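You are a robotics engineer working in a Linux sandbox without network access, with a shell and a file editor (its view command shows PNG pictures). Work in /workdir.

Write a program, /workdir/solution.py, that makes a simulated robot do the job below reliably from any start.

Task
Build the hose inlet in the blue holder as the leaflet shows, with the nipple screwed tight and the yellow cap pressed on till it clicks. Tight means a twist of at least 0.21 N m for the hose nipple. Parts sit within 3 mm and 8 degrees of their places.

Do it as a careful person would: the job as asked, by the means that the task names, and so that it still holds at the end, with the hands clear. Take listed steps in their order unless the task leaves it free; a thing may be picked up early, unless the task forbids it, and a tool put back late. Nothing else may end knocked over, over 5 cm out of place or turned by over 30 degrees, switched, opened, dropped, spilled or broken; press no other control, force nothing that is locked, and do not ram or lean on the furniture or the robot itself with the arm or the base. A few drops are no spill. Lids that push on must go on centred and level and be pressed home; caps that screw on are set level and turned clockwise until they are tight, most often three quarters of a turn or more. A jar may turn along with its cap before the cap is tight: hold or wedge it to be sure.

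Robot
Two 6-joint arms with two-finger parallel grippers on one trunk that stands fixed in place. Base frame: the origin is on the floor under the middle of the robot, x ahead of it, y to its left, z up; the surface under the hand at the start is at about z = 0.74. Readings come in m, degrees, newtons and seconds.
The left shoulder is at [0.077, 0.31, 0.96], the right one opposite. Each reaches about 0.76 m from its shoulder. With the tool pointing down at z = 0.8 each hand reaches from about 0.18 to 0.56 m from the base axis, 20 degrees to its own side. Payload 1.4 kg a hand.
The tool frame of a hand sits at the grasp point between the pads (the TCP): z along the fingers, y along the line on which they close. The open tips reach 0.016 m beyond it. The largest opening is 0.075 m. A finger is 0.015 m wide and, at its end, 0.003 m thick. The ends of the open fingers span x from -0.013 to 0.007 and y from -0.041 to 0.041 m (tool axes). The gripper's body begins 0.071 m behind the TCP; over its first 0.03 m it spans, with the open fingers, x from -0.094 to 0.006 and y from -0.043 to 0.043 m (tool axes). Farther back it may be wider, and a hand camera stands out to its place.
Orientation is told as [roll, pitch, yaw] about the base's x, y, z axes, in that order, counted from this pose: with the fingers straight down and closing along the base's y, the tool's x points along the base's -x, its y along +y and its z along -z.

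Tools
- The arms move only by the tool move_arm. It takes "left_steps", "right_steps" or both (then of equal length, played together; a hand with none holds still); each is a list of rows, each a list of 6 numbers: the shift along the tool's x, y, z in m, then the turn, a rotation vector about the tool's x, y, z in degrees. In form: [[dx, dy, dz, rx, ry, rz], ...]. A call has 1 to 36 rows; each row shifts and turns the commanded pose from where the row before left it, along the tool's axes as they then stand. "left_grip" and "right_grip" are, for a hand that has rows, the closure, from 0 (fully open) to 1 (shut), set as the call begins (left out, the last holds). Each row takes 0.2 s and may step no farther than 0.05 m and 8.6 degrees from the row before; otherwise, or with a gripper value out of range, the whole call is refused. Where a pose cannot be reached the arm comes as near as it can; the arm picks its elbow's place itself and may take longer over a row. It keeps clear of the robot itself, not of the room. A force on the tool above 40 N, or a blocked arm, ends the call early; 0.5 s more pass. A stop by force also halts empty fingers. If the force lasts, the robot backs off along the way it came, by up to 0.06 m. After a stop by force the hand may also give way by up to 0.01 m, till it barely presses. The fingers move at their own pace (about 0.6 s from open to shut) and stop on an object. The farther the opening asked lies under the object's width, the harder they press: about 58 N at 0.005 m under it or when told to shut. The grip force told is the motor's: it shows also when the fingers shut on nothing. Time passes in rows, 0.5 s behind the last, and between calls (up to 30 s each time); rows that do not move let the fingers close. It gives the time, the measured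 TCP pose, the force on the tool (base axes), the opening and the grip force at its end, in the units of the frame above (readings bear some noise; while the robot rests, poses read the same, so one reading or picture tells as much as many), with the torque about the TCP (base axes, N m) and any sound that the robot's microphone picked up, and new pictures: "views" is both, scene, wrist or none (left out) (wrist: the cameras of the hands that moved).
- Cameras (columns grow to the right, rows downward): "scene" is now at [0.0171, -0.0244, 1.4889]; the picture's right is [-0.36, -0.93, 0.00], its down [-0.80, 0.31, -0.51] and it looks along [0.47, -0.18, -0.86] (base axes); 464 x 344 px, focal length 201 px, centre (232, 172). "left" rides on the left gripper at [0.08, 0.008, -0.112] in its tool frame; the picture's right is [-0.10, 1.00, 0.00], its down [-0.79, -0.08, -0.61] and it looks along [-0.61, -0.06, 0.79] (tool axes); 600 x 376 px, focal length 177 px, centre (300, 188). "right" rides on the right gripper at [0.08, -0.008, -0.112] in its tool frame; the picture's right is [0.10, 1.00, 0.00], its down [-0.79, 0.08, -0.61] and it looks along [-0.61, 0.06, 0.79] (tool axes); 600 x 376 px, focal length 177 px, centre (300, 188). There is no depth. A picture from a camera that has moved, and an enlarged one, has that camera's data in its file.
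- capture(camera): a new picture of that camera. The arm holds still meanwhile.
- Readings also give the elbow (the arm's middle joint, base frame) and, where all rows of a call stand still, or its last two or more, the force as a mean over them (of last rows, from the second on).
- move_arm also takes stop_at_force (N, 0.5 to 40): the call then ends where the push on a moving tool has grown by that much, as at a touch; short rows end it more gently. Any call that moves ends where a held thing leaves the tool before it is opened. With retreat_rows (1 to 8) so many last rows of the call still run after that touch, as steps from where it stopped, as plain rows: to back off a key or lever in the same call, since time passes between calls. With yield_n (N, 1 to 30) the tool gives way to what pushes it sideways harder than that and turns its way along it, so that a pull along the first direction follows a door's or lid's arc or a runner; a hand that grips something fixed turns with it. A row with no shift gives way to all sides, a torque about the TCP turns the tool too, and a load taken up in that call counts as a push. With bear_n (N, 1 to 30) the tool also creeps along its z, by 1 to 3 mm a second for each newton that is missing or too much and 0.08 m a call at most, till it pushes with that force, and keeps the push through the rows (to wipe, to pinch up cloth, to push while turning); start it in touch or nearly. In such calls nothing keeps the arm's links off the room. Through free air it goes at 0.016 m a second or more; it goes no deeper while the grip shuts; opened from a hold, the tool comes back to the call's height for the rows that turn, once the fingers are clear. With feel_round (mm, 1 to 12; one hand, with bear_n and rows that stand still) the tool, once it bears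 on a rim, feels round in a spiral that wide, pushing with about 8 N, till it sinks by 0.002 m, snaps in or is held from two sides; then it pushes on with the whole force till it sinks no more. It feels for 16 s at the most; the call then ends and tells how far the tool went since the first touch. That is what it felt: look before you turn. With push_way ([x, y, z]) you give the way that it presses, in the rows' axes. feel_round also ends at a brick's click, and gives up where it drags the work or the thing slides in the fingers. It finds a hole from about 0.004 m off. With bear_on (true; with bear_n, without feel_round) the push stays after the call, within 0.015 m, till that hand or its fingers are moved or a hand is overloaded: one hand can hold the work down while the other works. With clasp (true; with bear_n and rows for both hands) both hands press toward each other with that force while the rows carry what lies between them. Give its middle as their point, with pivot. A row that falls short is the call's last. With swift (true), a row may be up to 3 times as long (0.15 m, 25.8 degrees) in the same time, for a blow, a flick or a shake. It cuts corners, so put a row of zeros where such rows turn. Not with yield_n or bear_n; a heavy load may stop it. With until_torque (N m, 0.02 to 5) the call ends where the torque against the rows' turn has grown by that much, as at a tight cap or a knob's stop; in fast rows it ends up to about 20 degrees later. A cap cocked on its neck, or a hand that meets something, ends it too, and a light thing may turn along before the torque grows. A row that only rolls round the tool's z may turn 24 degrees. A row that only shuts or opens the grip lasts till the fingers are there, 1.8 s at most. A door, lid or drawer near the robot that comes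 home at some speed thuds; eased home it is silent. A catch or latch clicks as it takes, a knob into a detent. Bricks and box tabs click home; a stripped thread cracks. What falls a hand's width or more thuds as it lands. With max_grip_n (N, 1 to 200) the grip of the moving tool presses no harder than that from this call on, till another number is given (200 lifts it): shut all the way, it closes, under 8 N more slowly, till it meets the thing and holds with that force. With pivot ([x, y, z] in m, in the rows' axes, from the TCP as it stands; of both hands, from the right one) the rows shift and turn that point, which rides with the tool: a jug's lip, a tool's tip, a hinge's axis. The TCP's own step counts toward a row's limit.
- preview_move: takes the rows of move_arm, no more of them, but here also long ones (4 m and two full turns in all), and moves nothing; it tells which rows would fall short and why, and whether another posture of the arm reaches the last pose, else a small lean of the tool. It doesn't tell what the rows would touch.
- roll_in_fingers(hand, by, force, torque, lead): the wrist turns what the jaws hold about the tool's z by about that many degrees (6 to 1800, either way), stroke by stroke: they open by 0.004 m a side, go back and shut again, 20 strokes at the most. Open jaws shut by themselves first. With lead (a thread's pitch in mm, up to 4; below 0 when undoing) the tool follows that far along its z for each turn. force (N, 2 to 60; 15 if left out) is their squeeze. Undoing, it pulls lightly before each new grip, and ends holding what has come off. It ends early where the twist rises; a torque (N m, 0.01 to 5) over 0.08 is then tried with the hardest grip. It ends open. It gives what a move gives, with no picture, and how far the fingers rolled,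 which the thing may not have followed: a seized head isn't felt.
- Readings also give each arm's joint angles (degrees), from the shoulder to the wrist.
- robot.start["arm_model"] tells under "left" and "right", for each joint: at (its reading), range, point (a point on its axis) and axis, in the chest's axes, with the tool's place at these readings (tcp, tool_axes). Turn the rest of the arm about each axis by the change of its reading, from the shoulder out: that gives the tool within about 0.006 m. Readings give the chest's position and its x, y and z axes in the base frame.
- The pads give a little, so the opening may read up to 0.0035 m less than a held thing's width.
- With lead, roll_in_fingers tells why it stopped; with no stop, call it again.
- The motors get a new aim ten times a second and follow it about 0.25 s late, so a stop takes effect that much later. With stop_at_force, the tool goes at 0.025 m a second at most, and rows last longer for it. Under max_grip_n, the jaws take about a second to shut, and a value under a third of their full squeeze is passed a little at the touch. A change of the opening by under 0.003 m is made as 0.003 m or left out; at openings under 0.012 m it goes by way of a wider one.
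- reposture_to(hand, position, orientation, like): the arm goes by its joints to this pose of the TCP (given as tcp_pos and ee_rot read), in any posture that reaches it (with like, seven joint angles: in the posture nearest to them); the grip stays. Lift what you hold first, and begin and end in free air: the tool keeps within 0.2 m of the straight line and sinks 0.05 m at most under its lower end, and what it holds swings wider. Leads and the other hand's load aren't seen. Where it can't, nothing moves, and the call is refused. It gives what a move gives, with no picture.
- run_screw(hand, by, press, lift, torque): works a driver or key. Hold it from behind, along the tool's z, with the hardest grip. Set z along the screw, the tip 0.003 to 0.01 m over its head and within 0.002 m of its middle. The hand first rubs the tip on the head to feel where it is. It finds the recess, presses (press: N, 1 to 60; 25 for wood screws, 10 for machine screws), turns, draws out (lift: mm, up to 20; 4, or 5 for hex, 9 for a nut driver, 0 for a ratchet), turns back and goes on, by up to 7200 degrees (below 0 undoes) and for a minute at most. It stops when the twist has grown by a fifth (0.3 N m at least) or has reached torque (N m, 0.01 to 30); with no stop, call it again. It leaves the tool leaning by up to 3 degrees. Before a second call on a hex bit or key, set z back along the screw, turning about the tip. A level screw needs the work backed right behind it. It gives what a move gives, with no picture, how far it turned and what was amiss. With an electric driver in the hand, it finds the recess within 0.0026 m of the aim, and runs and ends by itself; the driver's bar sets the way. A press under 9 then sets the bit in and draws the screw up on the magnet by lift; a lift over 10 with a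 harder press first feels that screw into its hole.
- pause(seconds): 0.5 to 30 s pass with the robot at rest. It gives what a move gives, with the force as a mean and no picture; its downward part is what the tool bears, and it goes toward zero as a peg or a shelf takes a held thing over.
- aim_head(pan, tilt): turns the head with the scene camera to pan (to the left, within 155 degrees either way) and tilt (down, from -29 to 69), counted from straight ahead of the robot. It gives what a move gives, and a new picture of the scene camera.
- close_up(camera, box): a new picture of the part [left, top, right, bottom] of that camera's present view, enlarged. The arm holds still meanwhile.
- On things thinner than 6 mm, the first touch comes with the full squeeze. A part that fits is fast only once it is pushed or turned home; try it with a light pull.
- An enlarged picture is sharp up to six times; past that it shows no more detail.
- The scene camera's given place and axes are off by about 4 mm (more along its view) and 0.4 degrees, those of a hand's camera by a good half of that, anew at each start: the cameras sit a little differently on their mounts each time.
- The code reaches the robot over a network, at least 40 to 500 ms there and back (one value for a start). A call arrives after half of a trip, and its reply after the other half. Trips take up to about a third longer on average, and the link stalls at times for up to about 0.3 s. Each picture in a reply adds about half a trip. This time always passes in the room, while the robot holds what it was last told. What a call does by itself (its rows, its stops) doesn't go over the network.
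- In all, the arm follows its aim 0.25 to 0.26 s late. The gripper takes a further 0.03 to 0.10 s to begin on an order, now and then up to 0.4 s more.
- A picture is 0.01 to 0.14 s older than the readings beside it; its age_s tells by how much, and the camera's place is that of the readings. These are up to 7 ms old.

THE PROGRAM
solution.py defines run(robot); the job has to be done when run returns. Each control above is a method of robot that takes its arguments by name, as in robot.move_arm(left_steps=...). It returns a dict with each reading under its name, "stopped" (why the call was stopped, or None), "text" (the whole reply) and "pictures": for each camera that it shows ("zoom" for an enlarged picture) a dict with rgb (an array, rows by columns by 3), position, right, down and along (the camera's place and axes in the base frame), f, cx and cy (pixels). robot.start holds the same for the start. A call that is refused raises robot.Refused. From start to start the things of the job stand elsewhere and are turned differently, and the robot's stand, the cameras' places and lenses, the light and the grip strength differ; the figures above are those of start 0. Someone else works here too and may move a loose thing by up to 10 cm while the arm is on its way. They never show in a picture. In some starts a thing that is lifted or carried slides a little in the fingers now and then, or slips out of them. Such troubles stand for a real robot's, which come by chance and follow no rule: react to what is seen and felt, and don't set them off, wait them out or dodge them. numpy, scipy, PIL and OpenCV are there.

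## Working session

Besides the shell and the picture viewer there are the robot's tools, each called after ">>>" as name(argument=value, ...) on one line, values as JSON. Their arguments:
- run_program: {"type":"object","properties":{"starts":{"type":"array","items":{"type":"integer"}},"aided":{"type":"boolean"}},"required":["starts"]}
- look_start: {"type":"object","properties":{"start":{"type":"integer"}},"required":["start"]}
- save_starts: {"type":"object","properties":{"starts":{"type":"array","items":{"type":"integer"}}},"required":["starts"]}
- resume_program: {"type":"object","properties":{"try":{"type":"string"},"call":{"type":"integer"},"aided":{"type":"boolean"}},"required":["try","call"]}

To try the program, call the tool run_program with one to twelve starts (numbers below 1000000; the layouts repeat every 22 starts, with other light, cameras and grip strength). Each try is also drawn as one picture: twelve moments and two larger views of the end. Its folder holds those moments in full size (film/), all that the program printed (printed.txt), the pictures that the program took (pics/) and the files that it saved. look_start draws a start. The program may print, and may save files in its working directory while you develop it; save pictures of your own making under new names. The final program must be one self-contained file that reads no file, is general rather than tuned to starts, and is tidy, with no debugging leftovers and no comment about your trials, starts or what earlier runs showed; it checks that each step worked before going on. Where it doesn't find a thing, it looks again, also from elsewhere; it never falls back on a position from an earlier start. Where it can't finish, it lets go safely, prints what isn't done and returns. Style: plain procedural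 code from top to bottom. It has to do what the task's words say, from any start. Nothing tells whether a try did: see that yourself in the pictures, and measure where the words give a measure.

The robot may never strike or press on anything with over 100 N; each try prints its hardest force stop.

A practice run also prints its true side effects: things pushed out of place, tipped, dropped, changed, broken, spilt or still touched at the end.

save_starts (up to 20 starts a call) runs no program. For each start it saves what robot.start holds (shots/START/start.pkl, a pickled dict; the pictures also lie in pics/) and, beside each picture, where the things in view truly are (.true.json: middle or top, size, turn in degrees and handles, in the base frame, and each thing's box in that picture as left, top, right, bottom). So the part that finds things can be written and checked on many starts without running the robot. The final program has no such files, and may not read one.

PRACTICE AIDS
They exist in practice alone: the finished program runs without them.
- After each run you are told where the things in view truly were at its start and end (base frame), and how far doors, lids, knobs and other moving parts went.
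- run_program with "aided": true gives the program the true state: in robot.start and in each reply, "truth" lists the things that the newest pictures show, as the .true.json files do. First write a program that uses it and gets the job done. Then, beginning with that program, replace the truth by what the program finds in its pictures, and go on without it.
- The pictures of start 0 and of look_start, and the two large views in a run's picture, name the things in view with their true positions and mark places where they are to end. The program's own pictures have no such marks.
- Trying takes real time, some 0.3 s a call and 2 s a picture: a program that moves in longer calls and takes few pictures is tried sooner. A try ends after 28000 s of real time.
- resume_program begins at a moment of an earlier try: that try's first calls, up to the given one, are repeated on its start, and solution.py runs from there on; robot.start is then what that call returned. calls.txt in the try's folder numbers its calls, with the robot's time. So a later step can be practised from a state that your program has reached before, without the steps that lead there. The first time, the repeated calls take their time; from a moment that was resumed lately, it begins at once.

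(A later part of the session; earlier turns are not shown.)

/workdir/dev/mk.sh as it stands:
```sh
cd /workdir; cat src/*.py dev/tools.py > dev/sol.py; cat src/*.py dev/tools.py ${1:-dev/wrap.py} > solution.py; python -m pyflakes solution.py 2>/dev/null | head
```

```bash
cd /workdir; cat src/70_planning.py src/75_handling.py
```

```text
# ---------------------------------------------------------------- choosing grips
# A grip is the tool's pose in the part's frame. A station is a pose of the part, given as all the
# poses that amount to the same. Where no grip suits both ends, the part is set down on the way.

SPINS = np.arange(0, 360, 15)
HOVER = 0.045
# Where a part may be taken: (height on its axis, width there, whether that is a thin rim, turns about the axis).
HOLDS = {'elbow': [(36, 25, False, SPINS), (12, 26, False, (0, 180))],
         'strainer': [(13.2, 18, True, [0]), (4, 12.4, False, [0])],
         'gasket': [(1.2, 18, True, [0])],
         'nipple': [(32, 12.7, False, [0]), (40, 12.7, False, [0]), (16, 30, False, [0]), (3, 19.2, False, [0])],
         'cap': [(11, 19, False, [0])]}
SLANTS = np.r_[-180:-60:15, -60:60:5, 60:180:15]
OPENING = 0.013
# The middle of the pads, and the edge of the finger tips that presses, in the tool's frame.
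PAD, TIP = (-0.0015, 0, 0.01), (0.004, 0, 0.016)
# A flat part is pinched with the finger tips on what it lies on.
SCRAPE = {'gasket': 0.003}


def grip_pose(height, thin, slant, spin=0):
    pad = (0.0009 + 0.0027 * np.tanh(wrapped(slant, 180) / 12), 0, 0.0132) if thin else PAD
    return hand_pose((0, 0, height / 1000), spin, slant) @ shift(*-np.array(pad))


def grips_for(name):
    """All grips in which the fingers touch the part only where they should: (pose, width, rank)."""
    grips = []
    for rank, (height, width, thin, spins) in enumerate(HOLDS[name]):
        points = np.vstack([finger_balls(width / 1000 + more)[:, :3] for more in (0.003, OPENING)])
        for pose in (grip_pose(height, thin, slant, spin) for slant in SLANTS for spin in spins):
            if distance_to(name, np.eye(4), carry(pose, points)).min() > 0.001:
                grips.append((pose, width / 1000, rank))
    return grips


def alike(name, pose):
    """The poses that a round part cannot be told from, one of them with its y axis level."""
    if name == 'elbow':
        return pose[None]
    level = 0 if stands_level(name, pose) else heading(pose[2])
    return pose @ turn(Z, level + SPINS)


def backed(tool, distance):
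    """The tool drawn off a part: upward, but not along the line on which the fingers close."""
    way = Z - tool[..., 2:3, 1] * tool[..., :3, 1]
    moved = tool.copy()
    moved[..., :3, 3] += distance * way / norm(way, axis=-1, keepdims=True)
    return moved


def grip_costs(hand, name, station, grips, skip, hover=HOVER):
    """For each grip: how awkward it is at this station, and the best tool pose for it."""
    tools = station[:, None] @ np.array([grip[0] for grip in grips])
    widths = np.broadcast_to([grip[1] for grip in grips], tools.shape[:2])
    cost = np.full(tools.shape[:2], np.inf)
    usable = (abs(tools[..., 2, 1]) < 0.65) & (tools[..., 2, 2] < -0.5)
    usable[usable] = leeway(hand, tools[usable]) > 4
    usable[usable] = np.minimum(leeway(hand, shift(z=hover) @ tools[usable]),
                                leeway(hand, backed(tools[usable], hover))) > 2
    for width in np.unique(widths[usable]):
        chosen = usable & (widths == width)
        poses = tools[chosen]
        room, height = clearance(hand, shift(z=SCRAPE.get(name, 0)) @ poses, width + OPENING, skip)
        for above in (0.02, hover):
            room = np.minimum(room, clearance(hand, backed(poses, above), width + OPENING, skip)[0])
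        tilt = np.degrees(np.arccos(np.clip(-poses[:, 2, 2], -1, 1)))
        awkward = ((tilt / 40) ** 2 + 6 * poses[:, 2, 1] ** 2
                   + 4 * np.exp(-room / 0.004) + 3 * np.exp(-leeway(hand, poses) / 7))
        for other, pose in S['failed']:
            awkward += 3 * (other == hand) * (norm((poses - pose)[:, :3] * [1, 1, 1, 20], axis=(1, 2)) < 0.5)
        cost[chosen] = np.where((room > 0.001) & (height > 0), awkward, np.inf)
    best = cost.argmin(0), np.arange(len(grips))
    return cost[best] + [0.2 * grip[2] ** 2 for grip in grips], tools[best]


def free_spots(name):
    """Clear places on the bench where a part can be set down: for either hand, and for both."""
    grid = np.array([(x, y, TABLE) for x in np.arange(0.32, 0.49, 0.02) for y in np.arange(-0.4, 0.41, 0.02)])
    room = np.min([distance_to(other, pose, grid + 0.005 * Z) for other, pose in everything().items()
                   if other != name], 0)
    return [grid[np.argmin(norm(grid[:, :2] - (0.37, y), axis=1) - 5 * np.minimum(room, 0.085))]
            for y in (-0.18, 0, 0.18)]


def seat_cost(name, grip):
    """Parts go in best from a hand that is nearly upright, and must be held by their upper end."""
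    pose, _, rank = grip
    slant = np.degrees(np.arctan2(-pose[2, 0], -pose[2, 2]))
    if rank > (name == 'nipple') or abs(slant - 8) > (35 if HOLDS[name][0][2] else 45):
        return np.inf
    return ((slant - 10) / 22) ** 2


def plan(name, seat, begun=None):
    """The next move toward the seat (None: toward any free spot); of a begun move, the grip is kept.

    A move tells the hand, the grip, the tool's pose at the part and the station that the part goes to.
    """
    grips = grips_for(name)
    if begun:
        grip = inv(S['held'][begun['hand']][1])
        grips.append((grip if name == 'elbow' else turn(Z, 90 - heading(grip[:3, 1])) @ grip,
                      begun['width'], begun['rank']))
    now = begun['tool'] @ inv(begun['grip']) if begun else S['things'][name]
    stations = [alike(name, now)] + ([] if seat is None else [alike(name, seat)])
    for spot in free_spots(name):
        for lean in LEANS[name] if now[2, 2] < 0.9 else LEANS[name][:1]:
            if lean[2, 2] > -0.5:
                yaws = SPINS[::2] if name == 'elbow' or lean[2, 2] < 0.9 else SPINS[:1]
                stations += [alike(name, pose) for pose in resting(name, lean, spot, yaws)]
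    costs, tools = [], []
    for index, station in enumerate(stations):
        seated = index == 1 and seat is not None
        skip = [name] + list(S['built']) * seated
        results = [grip_costs(hand, name, station, grips, skip, HOVER - 0.01 * seated) for hand in SIDE]
        costs.append(np.concatenate([result[0] for result in results]))
        tools.append(np.concatenate([result[1] for result in results]))
        if begun and index == 0:
            costs[0] = np.array([0 if hand == begun['hand'] and grip is grips[-1] else np.inf
                                 for hand in SIDE for grip in grips])
        if seated:
            costs[1] += [seat_cost(name, grip) for grip in grips] * 2
            if (costs[0] + costs[1]).min() < 3:
                break
    costs = np.array(costs)
    to_go = np.zeros(len(costs)) if seat is None else np.where(np.arange(len(costs)) == 1, 0, np.inf)
    to_go[0] = np.inf
    for _ in range(3):
        onward = (costs + to_go[:, None]).min(0)
        to_go[1:] = np.minimum(to_go, 3 + (costs + onward).min(1))[1:]
    total = costs[0] + costs + to_go[:, None]
    if np.isinf(total.min()):
        raise Trouble('there is no way to take the ' + name)
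    station, choice = np.unravel_index(total.argmin(), total.shape)
    grip, width, rank = grips[choice % len(grips)]
    trace_plan(name, total.min(), len(costs), station, grip, rank, tools[0][choice], tools[station][choice])
    return {'hand': list(SIDE)[choice // len(grips)], 'grip': grip, 'width': width, 'rank': rank,
            'tool': now @ grip if begun else tools[0][choice], 'target': tools[station][choice] @ inv(grip),
            'seated': station == 1 and seat is not None}


def feasible(hand, name, tool, skip):
    """Whether the hand can still get to this pose and away from it."""
    room, height = clearance(hand, shift(z=SCRAPE.get(name, 0)) @ tool[None], S['width'] + OPENING, skip)
    return min(leeway(hand, tool), leeway(hand, backed(tool, 0.02))) > 2 and min(room[0], height[0]) > -0.001


# ---------------------------------------------------------------- taking and setting down

GRIP_FORCE = {'elbow': 30, 'strainer': 10, 'gasket': 8, 'nipple': 40, 'cap': 12}


def about(point, rotation):
    return shift(*point) @ rotation @ shift(*-np.asarray(point))


def tips(gap):
    """The corners of the finger tips in the tool's frame."""
    return np.array([(x, side * gap / 2, z) for side in (-1, 1)
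                     for x, z in ((0.006, 0.016), (-0.004, 0.016), (-0.01, 0.012))])


def best_fit(view, shape, guesses, radius, doubt, covers, level=True):
    """Fits the shape's outline from the guesses; with a radius, from where they best suit its colours.

    Returns (quality, pose).
    """
    starts = guesses[:1] if radius else guesses
    for colour, solids, _ in shape[:2] if radius else []:
        starts = starts + [pose for _, pose in match(view, colour_mask(view, colour, covers), solids,
                                                     guesses, radius, level)[:4]]
    fits = [fit(view, shape, start, doubt(start), covers, reaches)[1::-1]
            for start in starts for reaches in (NARROW, MEDIUM, WIDE[1:])]
    return max(fits, key=lambda result: result[0])


def levelled(name, pose):
    """The pose without the slight lean that a fit leaves in a standing part."""
    if abs(pose[2, 2]) < 0.999:
        return pose
    lean = np.cross(pose[:3, 2], Z) * np.sign(pose[2, 2])
    return about(carry(pose, middle(name)), nudged(np.eye(4), np.r_[0, 0, 0, lean])) @ pose


def forget(name):
    S['last'][name] = carry(S['things'].pop(name), middle(name))


def locate(hand, name, radius=0.0):
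    """Measures a resting part's pose with the hand's camera; if it is not about where it was, it is forgotten."""
    guess = S['things'][name]
    point = carry(guess, middle(name))
    view = look(hand, point, 2.4 * extent(name) + 2 * radius + 0.01)
    covers = covers_for(view, name, guess)
    guesses = [guess]
    if radius and (name == 'elbow' or not stands_level(name, guess)):
        across = np.cross(guess[:3, 2], Z)
        pitches = (0, -12, 12, -24, 24) if name != 'elbow' and norm(across) > 0.5 else (0,)
        guesses = [about(point, turn(Z, yaw) @ turn(across / max(norm(across), 0.5), pitch)) @ guess @ turn(Z, roll)
                   for yaw in (0, -12, 12) for pitch in pitches for roll in (0, 20, 40)[:3 if name == 'nipple' else 1]]
    quality, pose = best_fit(view, SHAPES[name], guesses, radius, lambda start: doubt_of(name, start, 1.0), covers)
    trace(name, view, SHAPES[name], pose, covers, quality, offset(pose, guess))
    if quality > 0.62:
        S['things'][name] = levelled(name, pose)
    else:
        forget(name)
    return quality > 0.62


def find_closely(hand, name, point, width):
    """Searches a picture from the hand for the part, however it rests. Returns (quality, pose)."""
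    view = look(hand, point, width)
    best = find(view, name, LEANS[name])
    if best[0] < 0.85:
        other = find(view, name, tumbled(name))
        best = other if other[0] > best[0] + 0.04 else best
    trace('sought ' + name, view, SHAPES[name], np.eye(4) if best[1] is None else best[1], (), best[0])
    return best


def search(name):
    """Looks for a loose part with the head's camera, then with the hands' from several sides."""
    park()
    survey(['board'], 0.55)
    guess = survey([other for other in ORDER if other not in S['built']])[name][1]
    S['things'].pop(name, None)
    likely = [] if guess is None else [carry(guess, middle(name))]
    likely += [np.r_[S['last'][name][:2], TABLE + 0.01]] if name in S['last'] else []
    likely += [carry(pose, 0.02 * Z) for other, pose in everything().items() if other in ('holder', 'board')]
    grid = [np.array([x, y, TABLE]) for y in (0.1, -0.1, 0.3, -0.3, 0.5, -0.5) for x in (0.33, 0.5, 0.65)]
    tours = [(point, bearing) for bearing in (0, 75, -75) for point in likely] + [(point, 0) for point in grid]
    for point, bearing in tours:
        hand = overlook(point, 65, 0.2, bearing)
        if hand:
            quality, pose = find_closely(hand, name, point, 0.2)
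            if quality > 0.5:
                quality, pose = find_closely(hand, name, carry(pose, middle(name)), 2.4 * extent(name) + 0.03)
            if quality > 0.72:
                S['things'][name] = levelled(name, pose)
                return
    raise Trouble('the ' + name + ' was not found')


def sight_held(hand):
    """Measures how the part sits in the fingers; tells whether it was seen."""
    name, held = S['held'][hand]
    tool = true_tool(hand)
    guess, pads = tool @ held, tool @ shift(0, 0, 0.011)
    view = look(hand, carry(guess, middle(name)), 2.4 * extent(name) + 0.02)
    covers = covers_for(view, name, guess)

    def doubt(start, scale):
        slide = doubt_about(start, (2 * scale, 0.3, scale), (0.5, 5 * scale, 1), pads)
        return slide + doubt_about(start, 0, (0, 0, 3 + 3 * scale), start)

    quality, pose = best_fit(view, SHAPES[name], [guess], 0, lambda start: doubt(start, 0.3), covers)
    if quality < 0.85:
        spins = (0, -15, 15, -30, 30) if name in ('elbow', 'nipple') else (0,)
        guesses = [pads @ turn(Y, swing) @ inv(pads) @ guess @ turn(Z, spin)
                   for swing in (0, -10, 10, -20, 20, -32, 32, -45, 45) for spin in spins]
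        moved = best_fit(view, SHAPES[name], guesses, 0.01, lambda start: doubt(start, 1.5), covers, level=False)
        quality, pose = moved if moved[0] > quality + 0.1 else (quality, pose)
    trace('held ' + name, view, SHAPES[name], pose, covers, quality, offset(inv(pads) @ pose, inv(pads) @ guess))
    if quality > 0.5:
        S['held'][hand] = name, inv(tool) @ pose
    return quality > 0.5


def nearest(name, pose, grip, tool):
    """The tool pose for this grip on the part that is most like the given one."""
    spin = 0
    if name != 'elbow':
        wanted = inv(pose) @ tool @ inv(grip)
        spin = np.degrees(np.arctan2(wanted[1, 0] - wanted[0, 1], wanted[0, 0] + wanted[1, 1]))
    return pose @ turn(Z, spin) @ grip


def pick(name, move):
    """Takes the part as planned and lifts it; returns False if it lies otherwise than the plan assumed."""
    hand, grip, planned = move['hand'], move['grip'], move['tool']
    S['width'], S['trying'] = move['width'], (hand, planned)
    park(but=hand)
    if norm(offset(backed(planned, HOVER), true_tool(hand))) > 0.01:
        travel(hand, backed(planned, HOVER))
    set_gap(hand, S['width'] + OPENING)
    if not locate(hand, name, 0.02):
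        return False
    tool = nearest(name, S['things'][name], grip, planned)
    change = offset(tool, planned)
    if norm(change[:3]) > 0.009 or norm(change[3:]) > np.radians(10) or not feasible(hand, name, tool, [name]):
        return False
    settle(hand, backed(tool, 0.016), 0.002, 0.002)
    if not locate(hand, name):
        raise Trouble('the ' + name + ' is not where it was')
    tool = nearest(name, S['things'][name], grip, tool)
    corners = carry(tool, tips(S['width']))
    room = min([corners[:, 2].min() - TABLE] + [distance_to(other, pose, corners).min()
                                                for other, pose in everything().items() if other != name])
    if not settle(hand, shift(z=max(-room, 0)) @ tool, 0.0007, 0.0007) and not is_at(hand, tool, 0.003, 0.003):
        raise Trouble('the hand does not get to the ' + name)
    if room < 0 and name in SCRAPE:
        play(hand, straight(S['aim'][hand], shift(z=-SCRAPE[name]) @ S['aim'][hand], 0.002))
    trace_state('at grip', hand, tool)
    set_gap(hand, 0, GRIP_FORCE[name])
    trace_state('gripped', hand, tool)
    held = inv(true_tool(hand)) @ S['things'][name]
    held[1, 3] -= carry(held, [0, 0, HOLDS[name][move['rank']][0] / 1000])[1]
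    forget(name)
    if not holding(hand):
        raise Trouble('the fingers missed the ' + name)
    S['held'][hand] = name, held
    rise(hand, HOVER)
    if not sight_held(hand):
        raise Trouble('the ' + name + ' sits badly in the fingers')
    return True


def let_go(hand, lift=HOVER - 0.01):
    """Opens the fingers and draws the hand off."""
    if hand in S['held']:
        name, pose = S['held'].pop(hand)
        S['last'][name] = carry(true_tool(hand) @ pose, middle(name))
    set_gap(hand, max(S['gap'][hand], S['width']) + OPENING)
    settle(hand, backed(true_tool(hand), 0.015), 0.003, 0.003, 2)
    rise(hand, lift)


def tool_for(move, target):
    """The tool pose that puts the held part at the target, with its turn about its own axis as planned."""
    name, held = S['held'][move['hand']]
    return nearest(name, target, inv(held), move['target'] @ move['grip'])


def set_down(name, move):
    """Lowers the part onto the bench and leaves it there."""
    hand = move['hand']
    held = S['held'][hand][1]
    tool = tool_for(move, move['target'])
    lowest = carry(tool, np.vstack(solids_at(name, held) + [tips(S['width'])]))[:, 2].min()
    tool = shift(z=TABLE - lowest) @ tool
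    settle(hand, shift(z=0.005) @ tool, 0.002, 0.002)
    settle(hand, shift(z=-0.002) @ tool, 0.002, 0.001, 3)
    trace_state('down', hand, tool)
    let_go(hand)
    S['things'][name] = tool @ held
    locate(hand, name, 0.02)


def convey(name, move, seat):
    """Carries the held part to above its station, or to another if it has slid too far. Returns the move."""
    hand = move['hand']
    S['trying'] = hand, move['target'] @ move['grip']
    for attempt in range(3):
        tool = tool_for(move, move['target'])
        if not feasible(hand, name, tool if move['seated'] else shift(z=0.004) @ tool,
                        list(S['built']) * move['seated']):
            move = plan(name, seat, move)
        elif attempt:
            break
        travel(hand, shift(z=0.032) @ tool_for(move, move['target']))
        sight_held(hand)
    return move
```

```bash
cd /workdir; cat src/80_assembly.py src/85_fastening.py src/90_main.py
```

```text
# ---------------------------------------------------------------- the inlet in its holder

ORDER = ['elbow', 'strainer', 'gasket', 'nipple', 'cap']
POCKET_FLOOR, SOCKET_HEIGHT, NIPPLE_LENGTH = 0.02, 0.042, 0.052
# How far below its entry the foot of each part is when the fingers let go, and when it has come to rest.
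CARRIED_DEPTH = {'elbow': 0.012, 'strainer': 0.008, 'gasket': -0.004, 'nipple': 0.004, 'cap': 0.015}
RESTING_DEPTH = {'elbow': 0.012, 'strainer': 0.0252, 'gasket': 0.0115, 'nipple': 0.0037, 'cap': 0.0162}


def floor():
    """The middle of the pocket's floor: the foot of the upright inlet."""
    return holder_pose() @ shift(z=POCKET_FLOOR)


def built(name):
    return holder_pose() @ S['built'][name]


def entry(name):
    """The middle of the opening that the part goes into, or of the barb's end that it goes over."""
    if name == 'elbow':
        return holder_pose() @ shift(z=NEST[:, 2].max())
    if name == 'cap':
        return shift(*carry(built('nipple'), NIPPLE_LENGTH * Z))
    return shift(*carry(built('elbow'), SOCKET_HEIGHT * Z))


def depth_of(name):
    below, top = ('nipple', NIPPLE_LENGTH) if name == 'cap' else ('elbow', SOCKET_HEIGHT)
    return top - (inv(S['built'][below]) @ S['built'][name])[2, 3]


def sight_inlet(hand, without=None):
    """Measures how the elbow, with what is on it, sits in the pocket, where it has play and can be left leaning."""
    seat, last = floor(), built('elbow')
    names = [name for name in ('elbow', 'nipple', 'cap') if name in S['built'] and name != without]
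    solids = [solid for name in names for solid in solids_at(name, inv(last) @ built(name))]
    height = np.vstack(solids)[:, 2].max()
    view = look(hand, carry(seat, height / 2 * Z), height + 0.04)
    shape, covers = [('yellow', solids, [])], covers_for(view, 'elbow', seat, names)
    upright = shift(*last[:2, 3], seat[2, 3]) @ turn(Z, heading(last[:3, 0]))
    quality, pose = best_fit(view, shape, [upright, seat], 0,
                             lambda start: doubt_about(start, (0.8, 0.8, 0.1), (0.15, 0.15, 2)), covers)
    leaning = [last] + [seat @ shift(z=0.001) @ turn(axis, 4) for axis in (X, Y, -X, -Y)]
    other = best_fit(view, shape, leaning, 0, lambda start: doubt_about(start, (0.6, 0.6, 0.4), 2.5), covers)
    quality, pose = other if other[0] > quality + 0.12 else (quality, pose)
    trace('inlet', view, shape, pose, covers, quality, offset(inv(seat) @ pose, np.eye(4)))
    if quality > 0.55:
        S['built'] = {name: inv(holder_pose()) @ pose @ inv(last) @ built(name) for name in S['built']}
    return quality > 0.55


def leans():
    error = offset(built('elbow'), floor())
    return norm(error[3:5]) > np.radians(1.6) or error[2] > 0.0012 or norm(error[:2]) > 0.002


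def sight_fitted(hand, name):
    """Measures the depth and turn of the nipple or the cap; tells whether it stands straight on the inlet."""
    last = built(name)
    view = look(hand, carry(last, middle(name)), 2 * extent(name) + 0.02)
    covers = covers_for(view, name, last)
    guesses = [last @ turn(Z, yaw) for yaw in yaws_of(name, np.eye(4), 10)]
    quality, pose = best_fit(view, SHAPES[name], guesses, 0,
                             lambda start: doubt_about(start, (0.6, 0.6, 1.5), (1.5, 1.5, 8)), covers)
    seen = inv(built('elbow')) @ pose
    trace('fitted ' + name, view, SHAPES[name], pose, covers, quality, offset(seen, np.eye(4)))
    straight = quality > 0.65 and angle_between(seen[:3, 2], Z) < 6 and norm(seen[:2, 3]) < 0.0035
    if straight:
        S['built'][name] = S['built']['elbow'] @ shift(z=seen[2, 3]) @ turn(Z, heading(seen[:3, 0]))
    return straight


def sight_socket(hand, name):
    """Tells whether the strainer or the gasket is 'seated' in the socket, lies 'askew' there or is 'absent'."""
    mouth = built('elbow') @ shift(z=SOCKET_HEIGHT)
    view = look(hand, mouth[:3, 3], 0.04)

    def disc(radius, depth):
        return paint(view['rgb'].shape[:2], [project(view, carry(mouth, turned((radius, -depth))))]) > 0

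    depth = 1000 * RESTING_DEPTH['gasket'] - 2.4 * (name == 'gasket')
    window = disc(8.8, 1)
    ring = disc(8, depth) & ~disc(6.4, depth) & window
    outside = disc(11, 0) & ~disc(10.2, depth) & ~disc(10.2, depth + 2.4)
    if name == 'gasket':
        shows = tone('red', view['rgb']) > 0.25
        outside |= disc(3.6, depth) & disc(3.6, depth + 2.4) & window
    else:
        bright = view['rgb'].max(2)
        shows = (tone('yellow', view['rgb']) < 0.3) & (bright > 0.3 * np.percentile(bright[disc(11, 0)], 80))
    trace_socket(name, view, shows, ring, outside)
    if shows[ring].mean() > 0.85 and shows[outside].mean() < 0.05:
        return 'seated'
    return 'askew' if shows[disc(11, 0)].mean() > 0.08 else 'absent'


def inlet_grip(height, pad, gap, spins, sweep=0):
    """Chooses how to reach the upright inlet with the pad at this height on its axis.

    Returns the hand, the tool's pose in the floor's frame and how far, up to sweep, it can then turn clockwise.
    """
    turns = np.arange(0, sweep + 1, 10)
    best = -np.inf, None
    for hand in SIDE:
        for slant in range(0, 50, 5):
            grips = turn(Z, spins[:, None] - turns) @ hand_pose(height * Z, 0, slant) @ shift(*-np.array(pad))
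            tools = floor() @ grips
            spare = leeway(hand, tools)
            usable = spare > 3
            usable[:, 0] &= leeway(hand, shift(z=0.035) @ tools[:, 0]) > 2
            if usable.any():
                usable[usable] = clearance(hand, tools[usable], gap, list(S['built']))[0] > 0.006
            usable = np.cumprod(usable, 1) > 0
            reach = 10 * usable.sum(1) - 10
            score = (reach - 2 * abs(slant - 8) + np.where(usable, spare, 15).min(1).clip(0, 15)
                     - 30 * norm(tools[:, 0, :3, 3] - true_tool(hand)[:3, 3], axis=1) - 1000 * (reach < 0))
            index = score.argmax()
            best = max(best, (score[index], hand, grips[index, 0], reach[index]), key=lambda result: result[0])
    if best[3] < min(sweep, 30):
        raise Trouble('no hand can get round the inlet')
    trace_note('inlet_grip', best[1], 'tilt', angle_between(best[2][:3, 2], -Z), 'sweep', best[3])
    return best[1:]


def approach(hand, grip, gap):
    """Takes the opened hand to above a grip on the inlet, and measures anew where that is."""
    park(but=hand)
    travel(hand, shift(z=0.035) @ floor() @ grip)
    set_gap(hand, gap)
    if not sight_holder(hand):
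        raise Trouble('the holder is not to be seen')
    sight_inlet(hand)


def as_it_leans(grip):
    elbow = built('elbow')
    return elbow @ turn(Z, -heading(S['built']['elbow'][:3, 0])) @ grip


def relax(hand):
    """Takes back what the command lies beyond the tool, so that nothing springs when the fingers open."""
    play(hand, straight(S['aim'][hand], S['read'][hand], 0.004))


def straighten():
    """Takes hold of the leaning inlet by its topmost part and sets it upright."""
    name = [name for name in ('elbow', 'nipple', 'cap') if name in S['built']][-1]
    height, width = HOLDS[name][0][:2]
    S['width'] = width / 1000
    height = (inv(S['built']['elbow']) @ S['built'][name])[2, 3] + height / 1000
    hand, grip, _ = inlet_grip(height, PAD, S['width'] + OPENING, SPINS)
    approach(hand, grip, S['width'] + OPENING)
    settle(hand, shift(z=0.02) @ as_it_leans(grip), 0.002, 0.002)
    settle(hand, as_it_leans(grip), 0.001, 0.001)
    set_gap(hand, 0, GRIP_FORCE[name])
    settle(hand, floor() @ grip, 0.0005, 0.001, 8)
    let_go(hand)
    S['built'] = {other: shift(z=POCKET_FLOOR) @ inv(S['built']['elbow']) @ pose for other, pose in S['built'].items()}


def jog(name):
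    """Presses lightly with the shut finger tips on a part that lies askew in the socket."""
    S['width'] = 0
    hand, grip, _ = inlet_grip(SOCKET_HEIGHT, TIP, 0, SPINS)
    approach(hand, grip, 0)
    settle(hand, shift(z=0.008) @ as_it_leans(grip), 0.0007, 0.002)
    for depth in (-0.003, 0.001, 0.004):
        settle(hand, shift(z=-depth) @ as_it_leans(grip), 0.001, 0.001, 2)
    rise(hand, HOVER)


def in_place(name):
    """Looks whether the part is in its seat, and puts right a leaning inlet or a part that lies askew."""
    hidden = name in ('strainer', 'gasket')
    if name not in S['built']:
        base = floor() if name == 'elbow' else built('elbow')
        height = entry(name)[2, 3] - RESTING_DEPTH[name] - base[2, 3]
        S['built'][name] = inv(holder_pose()) @ base @ shift(z=height)
    doubts = 0
    for bearing in (0, 45, -45, 0, 45, -45, 0, 45):
        hand = overlook(entry(name)[:3, 3], 72 if hidden else 45, 0.17, bearing)
        if not (hand and sight_holder(hand)):
            continue
        found = sight_inlet(hand, without=None if name == 'elbow' else name)
        state = 'absent'
        if found and hidden:
            state = sight_socket(hand, name)
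        elif found and (name == 'elbow' or sight_fitted(hand, name)):
            state = 'seated' if name == 'elbow' or depth_of(name) > 0.6 * RESTING_DEPTH[name] else 'absent'
        trace_note(name, state, 'leans', leans())
        if state == 'seated' and not leans():
            return True
        if state == 'seated':
            straighten()
        elif state == 'askew':
            jog(name)
        elif doubts:
            break
        doubts += state == 'absent'
    del S['built'][name]
    return False


# ---------------------------------------------------------------- putting the parts in

def line_up(name, move, height, across, along):
    """Holds the part at that height over its entry, looking and correcting in turn.

    Returns the tool's pose that has the part's foot at the entry.
    """
    hand = move['hand']
    for _ in range(6):
        if not (sight_holder(hand) and sight_held(hand)):
            raise Trouble('the ' + name + ' cannot be seen against the holder')
        if S['built']:
            sight_inlet(hand)
        tool = tool_for(move, entry(name))
        goal = shift(z=height) @ tool
        if min(leeway(hand, goal), leeway(hand, tool)) < 0.5:
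            raise Trouble('the ' + name + ' cannot be held over its place')
        trace_state(f'line_up {height:.4f}', hand, goal)
        if is_at(hand, goal, across, along):
            return tool
        settle(hand, goal, 0.7 * across, 0.8 * along)
    if not is_at(hand, goal, 2 * across, 2 * along):
        raise Trouble('the ' + name + ' cannot be lined up')
    return tool


def put_in(name, move):
    """Lowers the held part into its place and lets go. Thin parts fall the last bit: the fingers do not fit in."""
    hand = move['hand']
    line_up(name, move, 0.018, 0.004, 0.006)
    if name in ('strainer', 'gasket'):
        for clear, across in ((0.0035, 0.0012), (0.003, 0.00045)):
            below = -carry(inv(S['held'][hand][1]), tips(S['width']))[:, 2].min()
            line_up(name, move, max(below + clear + 0.005 * (across > 0.001), 0.003 if across > 0.001 else -1),
                    across, 0.0014)
        return let_go(hand)
    for _ in range(3):
        tool = line_up(name, move, 0.004, 0.0007, 0.002)
        for depth in np.arange(CARRIED_DEPTH[name] + 0.002, 0, -0.004)[::-1]:
            settle(hand, shift(z=-depth) @ tool, 0.001, 0.0012, 3)
            reached = tool[2, 3] - true_tool(hand)[2, 3]
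            trace_state(f'depth {depth:.3f}', hand, tool)
            if reached < depth - 0.0035:
                break
        if reached > 0.7 * CARRIED_DEPTH[name]:
            return let_go(hand)
        settle(hand, shift(z=0.006) @ tool, 0.002, 0.002, 4)
    raise Trouble('the ' + name + ' does not go in')


def recover(trouble):
    """After a setback: sets down what is still held, and frees the hand that was at work."""
    print('Trying again:', trouble)
    if S['trying'] and not isinstance(trouble, Slip):
        S['failed'].append(S['trying'])
    S['trying'] = None
    for hand in SIDE:
        if norm(offset(parking(hand), true_tool(hand))[:3]) > 0.05:
            try:
                relax(hand)
                if hand in S['held']:
                    name = S['held'][hand][0]
                    rise(hand, 0.03)
                    set_down(name, convey(name, plan(name, None, S['move']), None))
                    continue
            except Trouble as further:
                print('Letting go:', further)
            let_go(hand)


def shift_once(name, seat):
    """Moves a loose part one station on: into its seat, or to a free spot on the way there."""
    if name not in S['things']:
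        search(name)
    S['move'] = plan(name, seat)
    if pick(name, S['move']):
        move = convey(name, S['move'], seat)
        (put_in if move['seated'] else set_down)(name, move)


def make_room():
    """Moves parts away that stand so close to the nest that the inlet would hide or block them."""
    for name in ORDER[1:]:
        for _ in range(6):
            try:
                if name not in S['things']:
                    search(name)
                if norm((carry(S['things'][name], middle(name)) - floor()[:3, 3])[:2]) > 0.034 + extent(name):
                    break
                shift_once(name, None)
            except Trouble as trouble:
                recover(trouble)


def install(name):
    """Brings the part to its seat and checks that it is there, trying again after each setback."""
    S['failed'] = []
    for _ in range(20):
        try:
            near = name in S['last'] and norm((S['last'][name] - floor()[:3, 3])[:2]) < 0.04
            if near and name not in S['things'] and in_place(name):
                return
            shift_once(name, entry(name) @ shift(z=-CARRIED_DEPTH[name]))
        except Trouble as trouble:
            S['built'].pop(name, None)
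            recover(trouble)
    raise Trouble('the ' + name + ' could not be put in')


# ---------------------------------------------------------------- screwing and pressing

TIGHT = 0.38
THREAD_DEPTH = 0.0075
# The joints' stiffness in N m per degree, and what the links bend on top of the joints' give.
STIFFNESS, BENDING = np.radians([80, 80, 80, 40, 10, 10]), 0.12


def swing(hand, grip, start, end, lead=np.zeros(6), step=6):
    """Turns the tool about the inlet's axis, clockwise as the angle grows. Returns the twist that it meets."""
    angles = np.linspace(start, end, int(abs(end - start) / step) + 2)
    poses = [nudged(as_read(hand, floor() @ turn(Z, -angle) @ grip), lead) for angle in angles]
    reply = play(hand, straight(S['aim'][hand], poses[0]) + poses[1:])
    if halted(reply):
        raise Trouble('the hand was stopped while turning')
    return reply[hand + '_moment'][2]


def stroke(hand, grip, angles, press, step, limit=np.inf):
    """Turns what the fingers hold through the angles, keeping to its axis, unless the twist reaches the limit.

    Returns the twists that were read.
    """
    lead, twists = np.r_[0, 0, -press, 0, 0, 0], []
    for start, end in zip(angles, angles[1:]):
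        twists.append(swing(hand, grip, start, end, lead, step))
        goal = floor() @ turn(Z, -end) @ grip
        lead[:2] = np.clip(lead[:2] + 0.5 * offset(goal, true_tool(hand))[:2], -0.006, 0.006)
        trace_twist(hand, goal)
        if np.mean(twists[-2:]) > limit and len(twists) > 1 or abs(S['gap'][hand] - S['width']) > 0.003:
            break
    relax(hand)
    return twists


def nipple_yaw():
    return heading(S['built']['nipple'][:3, 0])


def run_down():
    """Screws the nipple in by its barb, which slips in the fingers before the thread could strip.

    Returns the twist that the hand reads while the nipple runs freely.
    """
    S['width'], first_depth = 0.0127, depth_of('nipple')
    hand, first, reach = inlet_grip(SOCKET_HEIGHT - first_depth + 0.038, PAD, 0.026, np.arange(0, 360, 10), 150)
    # The hexagon repeats every 60 degrees, so only other strokes show whether it has followed.
    sweep = max(angle for angle in (30, 40, 80, 90, 100, 140, 150) if angle <= reach)
    approach(hand, first, 0.026)
    settle(hand, as_it_leans(first), 0.002, 0.002)
    expected, twists = None, []
    for _ in range(2200 // sweep):
        if not (sight_holder(hand) and sight_fitted(hand, 'nipple')):
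            raise Trouble('the nipple does not stand straight in the socket')
        trace_note('depth', depth_of('nipple'), 'behind', None if expected is None else wrapped(nipple_yaw() - expected, 60))
        if expected is not None and abs(wrapped(nipple_yaw() - expected, 60)) > 12 and depth_of('nipple') > THREAD_DEPTH:
            let_go(hand, 0.02)
            return np.median(twists)
        grip = shift(z=first_depth - depth_of('nipple')) @ first
        settle(hand, floor() @ grip, 0.001, 0.0015, 6)
        set_gap(hand, 0, 35)
        twists += stroke(hand, grip, np.linspace(0, sweep, sweep // 35 + 2), 0.003, 6)
        expected = nipple_yaw() - sweep
        set_gap(hand, 0.026)
        swing(hand, grip, sweep, 0)
    raise Trouble('the nipple does not run down its thread')


def tighten(drag):
    """Takes the nipple by its hexagon and turns it until the twist has grown by TIGHT over the drag."""
    S['width'] = 0.026
    for _ in range(8):
        yaw = nipple_yaw()
        hand, grip, sweep = inlet_grip(SOCKET_HEIGHT - depth_of('nipple') + 0.02, PAD, 0.042,
                                       yaw + np.arange(30, 360, 60), 60)
        approach(hand, grip, 0.042)
        settle(hand, shift(z=0.012) @ as_it_leans(grip), 0.002, 0.002)
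        if not (sight_holder(hand) and sight_fitted(hand, 'nipple')):
            raise Trouble('the hexagon is not to be seen')
        grip = turn(Z, wrapped(nipple_yaw() - yaw, 60)) @ grip
        settle(hand, floor() @ grip, 0.0007, 0.001, 10)
        set_gap(hand, 0)
        trace_state('hex', hand, floor() @ grip)
        twists = [0, 0]
        if abs(S['gap'][hand] - 0.0254) < 0.0015:
            twists = stroke(hand, grip, np.arange(0, sweep - 5, 2), 0.001, 1, drag + TIGHT)
        set_gap(hand, 0.042)
        sight_fitted(hand, 'nipple')
        rise(hand, 0.05)
        if np.mean(twists[-2:]) > drag + TIGHT:
            print('The nipple is tightened to about %.2f N m.' % (np.mean(twists[-2:]) - drag))
            return
    raise Trouble('the nipple does not get tight')


def screw():
    tighten(run_down())


def pressing(hand, tool, force):
    """The command under which the soft joints push the finger tips straight down with this force."""
    q = read_joints(hand, tool)
    levers = (carry(tool_pose(hand, q + 0.001 * np.eye(6)), [TIP])[:, 0, 2]
              - carry(tool_pose(hand, q), TIP)[2]) / np.radians(0.001)
    return tool_pose(hand, q - force * levers / STIFFNESS)


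def press():
    """Presses the cap down with the shut finger tips, harder and harder until it clicks."""
    S['width'] = 0
    height = SOCKET_HEIGHT - depth_of('nipple') + NIPPLE_LENGTH - depth_of('cap') + 0.021
    hand, grip, _ = inlet_grip(height, TIP, 0, SPINS)
    approach(hand, grip, 0)
    settle(hand, shift(z=0.012) @ as_it_leans(grip), 0.002, 0.002)
    sight_holder(hand)
    settle(hand, shift(z=0.004) @ floor() @ grip, 0.001, 0.002)
    tool = floor() @ grip
    lead = offset(S['aim'][hand], S['read'][hand]) * [1, 1, 0, 0, 0, 0]
    for force in [0, 2, *range(4, 43, 3)]:
        command = pressing(hand, tool, force)
        reply = play(hand, straight(S['aim'][hand], nudged(command, lead), 0.004))
        astray = offset(true_tool(hand), tool) - BENDING * offset(command, pressing(hand, tool, 0))
        trace_press(hand, force, astray)
        if 'heard' in reply['text'] or halted(reply) or norm(astray[:2]) > 0.006 or astray[2] < -0.015:
            break
        lead[:2] -= 0.4 * astray[:2]
    if not halted(reply):
        play(hand, straight(S['aim'][hand], as_read(hand, tool), 0.006))
    rise(hand, 0.03)
    if not any(sound in reply['text'] for sound in ('snap', 'click')):
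        raise Trouble('the cap has not clicked')


def fasten(name, action):
    """Puts the part in and makes it fast, trying again after each setback."""
    for _ in range(4):
        install(name)
        try:
            action()
            if in_place(name):
                return
        except Trouble as trouble:
            recover(trouble)
    raise Trouble('the ' + name + ' could not be made fast')


# ---------------------------------------------------------------- the job

def prepare(robot):
    S.update(robot=robot, held={}, things={}, built={}, last={}, failed=[], trying=None, width=0,
             lens=dict(robot.start['pictures']))
    start_calibration(robot.start)
    for hand in SIDE:
        play(hand, by_joints(hand, joints_for(hand, S['aim'][hand]), joints_for(hand, parking(hand)), 0.04))
    find_fixtures()
    survey(['board'], 0.55)
    survey(ORDER)
    for hand in SIDE:
        calibrate(hand)


def run(robot):
    steps = [('elbow into the holder', lambda: install('elbow')),
             ('strainer into the elbow', lambda: install('strainer')),
             ('gasket onto the strainer', lambda: install('gasket')),
             ('nipple screwed tight', lambda: fasten('nipple', screw)),
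             ('cap pressed on', lambda: fasten('cap', press))]
    try:
        prepare(robot)
        make_room()
        while steps:
            steps[0][1]()
            print('Done:', steps.pop(0)[0])
            trace_save(steps)
    except Trouble as trouble:
        print('Given up:', trouble)
        print('Not done:', ', '.join(words for words, _ in steps))
    try:
        park()
    except Trouble as trouble:
        print('The hands are not parked:', trouble)
```

```bash
cd /workdir; cat dev/tools.py dev/wrap.py dev/show.py; ls runs | tail -8
```

```text
# ---- development only
import pickle, sys, time
np.set_printoptions(precision=3, suppress=True, linewidth=200)
MMDEG = np.array([1e3, 1e3, 1e3, 57.3, 57.3, 57.3])
DEV = dict(log=[], n=0, save=True)
def trace(what, view, shape, pose, covers, quality, change=None):
    DEV['n'] += 1
    print(f"  [{DEV['n']}] c{len(DEV['log'])} {what} {view['camera']} q={quality:.2f}", '' if change is None else (change*MMDEG).round(1))
    if not DEV['save']: return
    img = view['rgb'].copy()
    for _, _, places, _ in outline(view, shape, pose, covers):
        for u, v in places: img[int(v), int(u)] = (255, 0, 255)
    cv2.putText(img, f"{DEV['n']} {what} {quality:.2f}", (4, 16), 0, 0.55, (255, 255, 0), 1)
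    cv2.imwrite(f"fit_{DEV['n']:03d}.jpg", img[..., ::-1], [cv2.IMWRITE_JPEG_QUALITY, 92])
    DEV.setdefault('fits', []).append(dict(n=DEV['n'], what=what, view=dict(view), pose=pose, covers=list(covers), q=quality, call=len(DEV['log']),
        tool=None if view['camera']=='scene' else true_tool(view['camera']), holder=holder_pose()))
class Log:
    def __init__(s, robot):
        s.r = robot; s.start = robot.start; s.Refused = robot.Refused
    def __getattr__(s, n):
        f = getattr(s.r, n)
        def g(**k):
            r = f(**k)
            DEV['log'].append((n, k, {a: b for a, b in r.items() if a != 'pictures'}))
            odd = [l for l in r['text'].split('\n') if not l.startswith(('t:', 'left_', 'right_', 'chest', 'head pan')) and 'times; it has' not in l and 'joints allow' not in l]
            if odd or r['stopped']: print(f"  c{len(DEV['log'])} {n}", r['stopped'], odd)
            return r
        return g
def dev_run(robot, main):
    t = time.process_time()
    try: main(Log(robot))
    finally:
        print('cpu', round(time.process_time() - t, 1))
        pickle.dump(dict(log=DEV['log'], fits=DEV.get('fits'), extra=DEV.get('extra'), S={k: v for k, v in S.items() if k != 'robot'}), open('log.pkl', 'wb'))
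def trace_plan(name, total, n, station, grip, rank, a, b):
    print(f"  plan {name} cost {total:.1f} st {station}/{n} rank {rank} slant {np.degrees(np.arctan2(-grip[2,0],-grip[2,2])):.0f} from {a[:3,3].round(3)} tilt {angle_between(a[:3,2],-Z):.0f} to {b[:3,3].round(3)} tilt {angle_between(b[:3,2],-Z):.0f}")
def trace_note(*a):
    print(f"c{len(DEV['log'])} NOTE", *[x.round(4) if isinstance(x,np.ndarray) else round(x,4) if isinstance(x,float) else x for x in a])
def trace_state(what, hand, goal):
    r = DEV['log'][-1][2] if 'left_wrist_force' in DEV['log'][-1][2] else [l[2] for l in DEV['log'] if 'left_wrist_force' in l[2]][-1]
    print(f"  c{len(DEV['log'])} {what}: off {(offset(true_tool(hand), goal)*MMDEG).round(1)} lead {(offset(S['aim'][hand], S['read'][hand])*MMDEG).round(1)} F {r[hand+'_wrist_force']} M {r[hand+'_moment']} gap {S['gap'][hand]} grip {r[hand+'_gripper_force']}")
def save_state(tag):
    pickle.dump({k: v for k, v in S.items() if k != 'robot'}, open(f'state_{tag}.pkl', 'wb')); print('STATE', tag, 'call', len(DEV['log']))
def resume(robot, path):
    S.clear(); S.update(pickle.load(open('/workdir/runs/' + path, 'rb'))); S['robot'] = robot
def trace_socket(name, view, shows, ring, outside):
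    DEV['n'] += 1
    print(f"  [{DEV['n']}] c{len(DEV['log'])} socket {name} ring {shows[ring].mean():.2f} outside {shows[outside].mean():.3f}")
    img = view['rgb'].copy(); k = np.ones((3, 3), np.uint8)
    for m, c in ((ring, (255, 0, 255)), (outside, (0, 255, 255)), (shows, (255, 255, 255))):
        m = m.astype(np.uint8); img[(m - cv2.erode(m, k)) > 0] = c
    cv2.putText(img, f"{DEV['n']} {name} {shows[ring].mean():.2f} {shows[outside].mean():.3f}", (4, 16), 0, 0.55, (255, 255, 0), 1)
    cv2.imwrite(f"fit_{DEV['n']:03d}.jpg", img[..., ::-1], [cv2.IMWRITE_JPEG_QUALITY, 92])
    DEV.setdefault('extra', []).append((name, dict(view), built('elbow') @ shift(z=SOCKET_HEIGHT), DEV['n']))
def trace_twist(hand, goal):
    o = offset(true_tool(hand), goal) * MMDEG
    print(f"    tw M {S['reply'][hand+'_moment'][2]:.2f} off {o[:3].round(1)} lag {o[5]:.1f} gap {S['gap'][hand]}")
def trace_press(hand, force, astray):
    print(f"    pr {force} F {S['reply'][hand+'_wrist_force']} astray {(astray*MMDEG).round(1)}")
def trace_save(steps):
    save_state(str(len(steps)))
_run = run
def run(robot):
    dev_run(robot, _run)
    sys.stdout.flush()
import pickle,sys
D=pickle.load(open(f'runs/{sys.argv[1]}/log.pkl','rb')); hand=sys.argv[2]
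off=int(sys.argv[5]) if len(sys.argv)>5 else 0
for i in range(int(sys.argv[3]),int(sys.argv[4])+1):
    n,k,r=D['log'][i-1-off]
    if hand+'_tcp_pos' in r:
        print(i,n,len(k.get(hand+'_steps',[])),{a:b for a,b in k.items() if 'steps' not in a},r['t'],r[hand+'_tcp_pos'],r[hand+'_ee_rot'],'F',r[hand+'_wrist_force'],'M',r[hand+'_moment'],r[hand+'_finger_gap'],r[hand+'_gripper_force'],(r['stopped'] or '')[:70])
    else: print(i,n)
023_start1
024_start19
024_start2
025_start2
026_start2
027_start2
028_start2
029_start2
```

```bash
cd /workdir; sh dev/mk.sh; wc -l solution.py
```

```text
1916 solution.py
```

>>> run_program(starts=[2])

```text
start 2: the program crashed; ended at 334 s after 307 calls; force stops 0; side effects: inlet tail is still touched; picture: runs/030_start2/film.png
truly, at the start (base frame, m): inlet elbow middle [0.512, -0.115, 0.761], turned 78.0 degrees; mesh strainer middle [0.571, -0.092, 0.747], turned 23.0 degrees; fibre gasket middle [0.354, 0.09, 0.761], turned -91.0 degrees; hose nipple middle [0.574, 0.178, 0.753], turned 48.0 degrees; dust cap middle [0.6, -0.017, 0.75], turned -152.0 degrees; inlet parts board middle [0.354, 0.09, 0.751], turned -91.0 degrees
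truly, at the end (base frame, m): inlet elbow middle [0.45, -0.013, 0.781], turned -90.0 degrees; mesh strainer middle [0.45, 0.0, 0.783], turned 30.0 degrees; fibre gasket middle [0.45, -0.001, 0.792], turned -14.0 degrees; hose nipple middle [0.571, 0.18, 0.789], turned 49.0 degrees; dust cap middle [0.6, -0.017, 0.75], turned -152.0 degrees; inlet parts board middle [0.354, 0.09, 0.751], turned -91.0 degrees; leaflet middle [0.773, -0.085, 0.873], turned -95.0 degrees
, 0.0] M [0.01, 0.02, -0.01] gap 0.0172 grip 5.2
  [100] c280 holder left q=0.97 [ 0.1 -0.   0.  -0.1  0.   0. ]
  [101] c281 held gasket left q=0.99 [ 0.  -0.  -0.  -0.   0.1 -0.4]
  [102] c282 inlet left q=0.74 [ 0.5  0.1  0.   0.  -0.   0. ]
  c282 line_up 0.0046: off [ 0.9 -0.   0.2  0.1 -0.  -0.2] lead [-0.8 -0.   1.8 -0.3 -0.2  0. ] F [-1.9, 1.4, -0.2] M [0.03, 0.01, 0.0] gap 0.0172 grip 5.6
  [103] c290 holder left q=0.99 [-1.8  1.  -0.3  0.4  0.4 -0.1]
  [104] c291 inlet left q=0.75 [ 0.1  0.  -0.   0.  -0.   0.5]
  [105] c292 socket gasket ring 1.00 outside 0.000
c292 NOTE gasket seated leans False
Done: gasket onto the strainer
STATE 2 call 292
  plan nipple cost 10.1 st 38/77 rank 1 slant 105 from [0.58  0.168 0.761] tilt 15 to [ 0.325 -0.089  0.762] tilt 15
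  [106] c295 nipple left q=1.00 [ 3.8  3.6  0.7 -0.  -0.   1.8]
  [107] c298 nipple left q=0.92 [-0.2  0.6 -0.  -0.3 -0.  -0. ]
  c302 at grip: off [ 0.   0.2 -0.2  0.2  0.   0.3] lead [-0.3  1.  -0.9 -0.3 -0.1 -0.2] F [-2.1, 0.6, 0.8] M [0.02, -0.03, -0.02] gap 0.0252 grip 0.1
  c303 gripped: off [ 0.3 -0.2 -0.4  0.2 -0.1  0.3] lead [-0.6  1.4 -0.7 -0.2  0.  -0.2] F [1.2, -0.7, 0.2] M [0.03, 0.0, 0.01] gap 0.0118 grip 35.4
  [108] c307 held nipple left q=0.98 [-0.   0.2  0.2 -0.5 -0.2 -0. ]
cpu 34.8
Traceback (most recent call last):
  File "solution.py", line 1915, in run
    dev_run(robot, _run)
    ~~~~~~~^^^^^^^^^^^^^
  File "solution.py", line 1882, in dev_run
    try: main(Log(robot))
         ~~~~^^^^^^^^^^^^
  File "solution.py", line 1840, in run
    steps[0][1]()
    ~~~~~~~~~~~^^
  File "solution.py", line 1834, in <lambda>
    ('nipple screwed tight', lambda: fasten('nipple', screw)),
                                     ~~~~~~^^^^^^^^^^^^^^^^^
  File "solution.py", line 1805, in fasten
    install(name)
    ~~~~~~~^^^^^^
  File "solution.py", line 1662, in install
    shift_once(name, entry(name) @ shift(z=-CARRIED_DEPTH[name]))
    ~~~~~~~~~~^^^^^^^^^^^^^^^^^^^^^^^^^^^^^^^^^^^^^^^^^^^^^^^^^^^
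  File "solution.py", line 1636, in shift_once
    move = convey(name, S['move'], seat)
  File "solution.py", line 1347, in convey
    list(S['built']) * move['seated']):
    ~~~~~~~~~~~~~~~~~^~~~~~~~~~~~~~~~
TypeError: can't multiply sequence by non-int of type 'numpy.bool'
```

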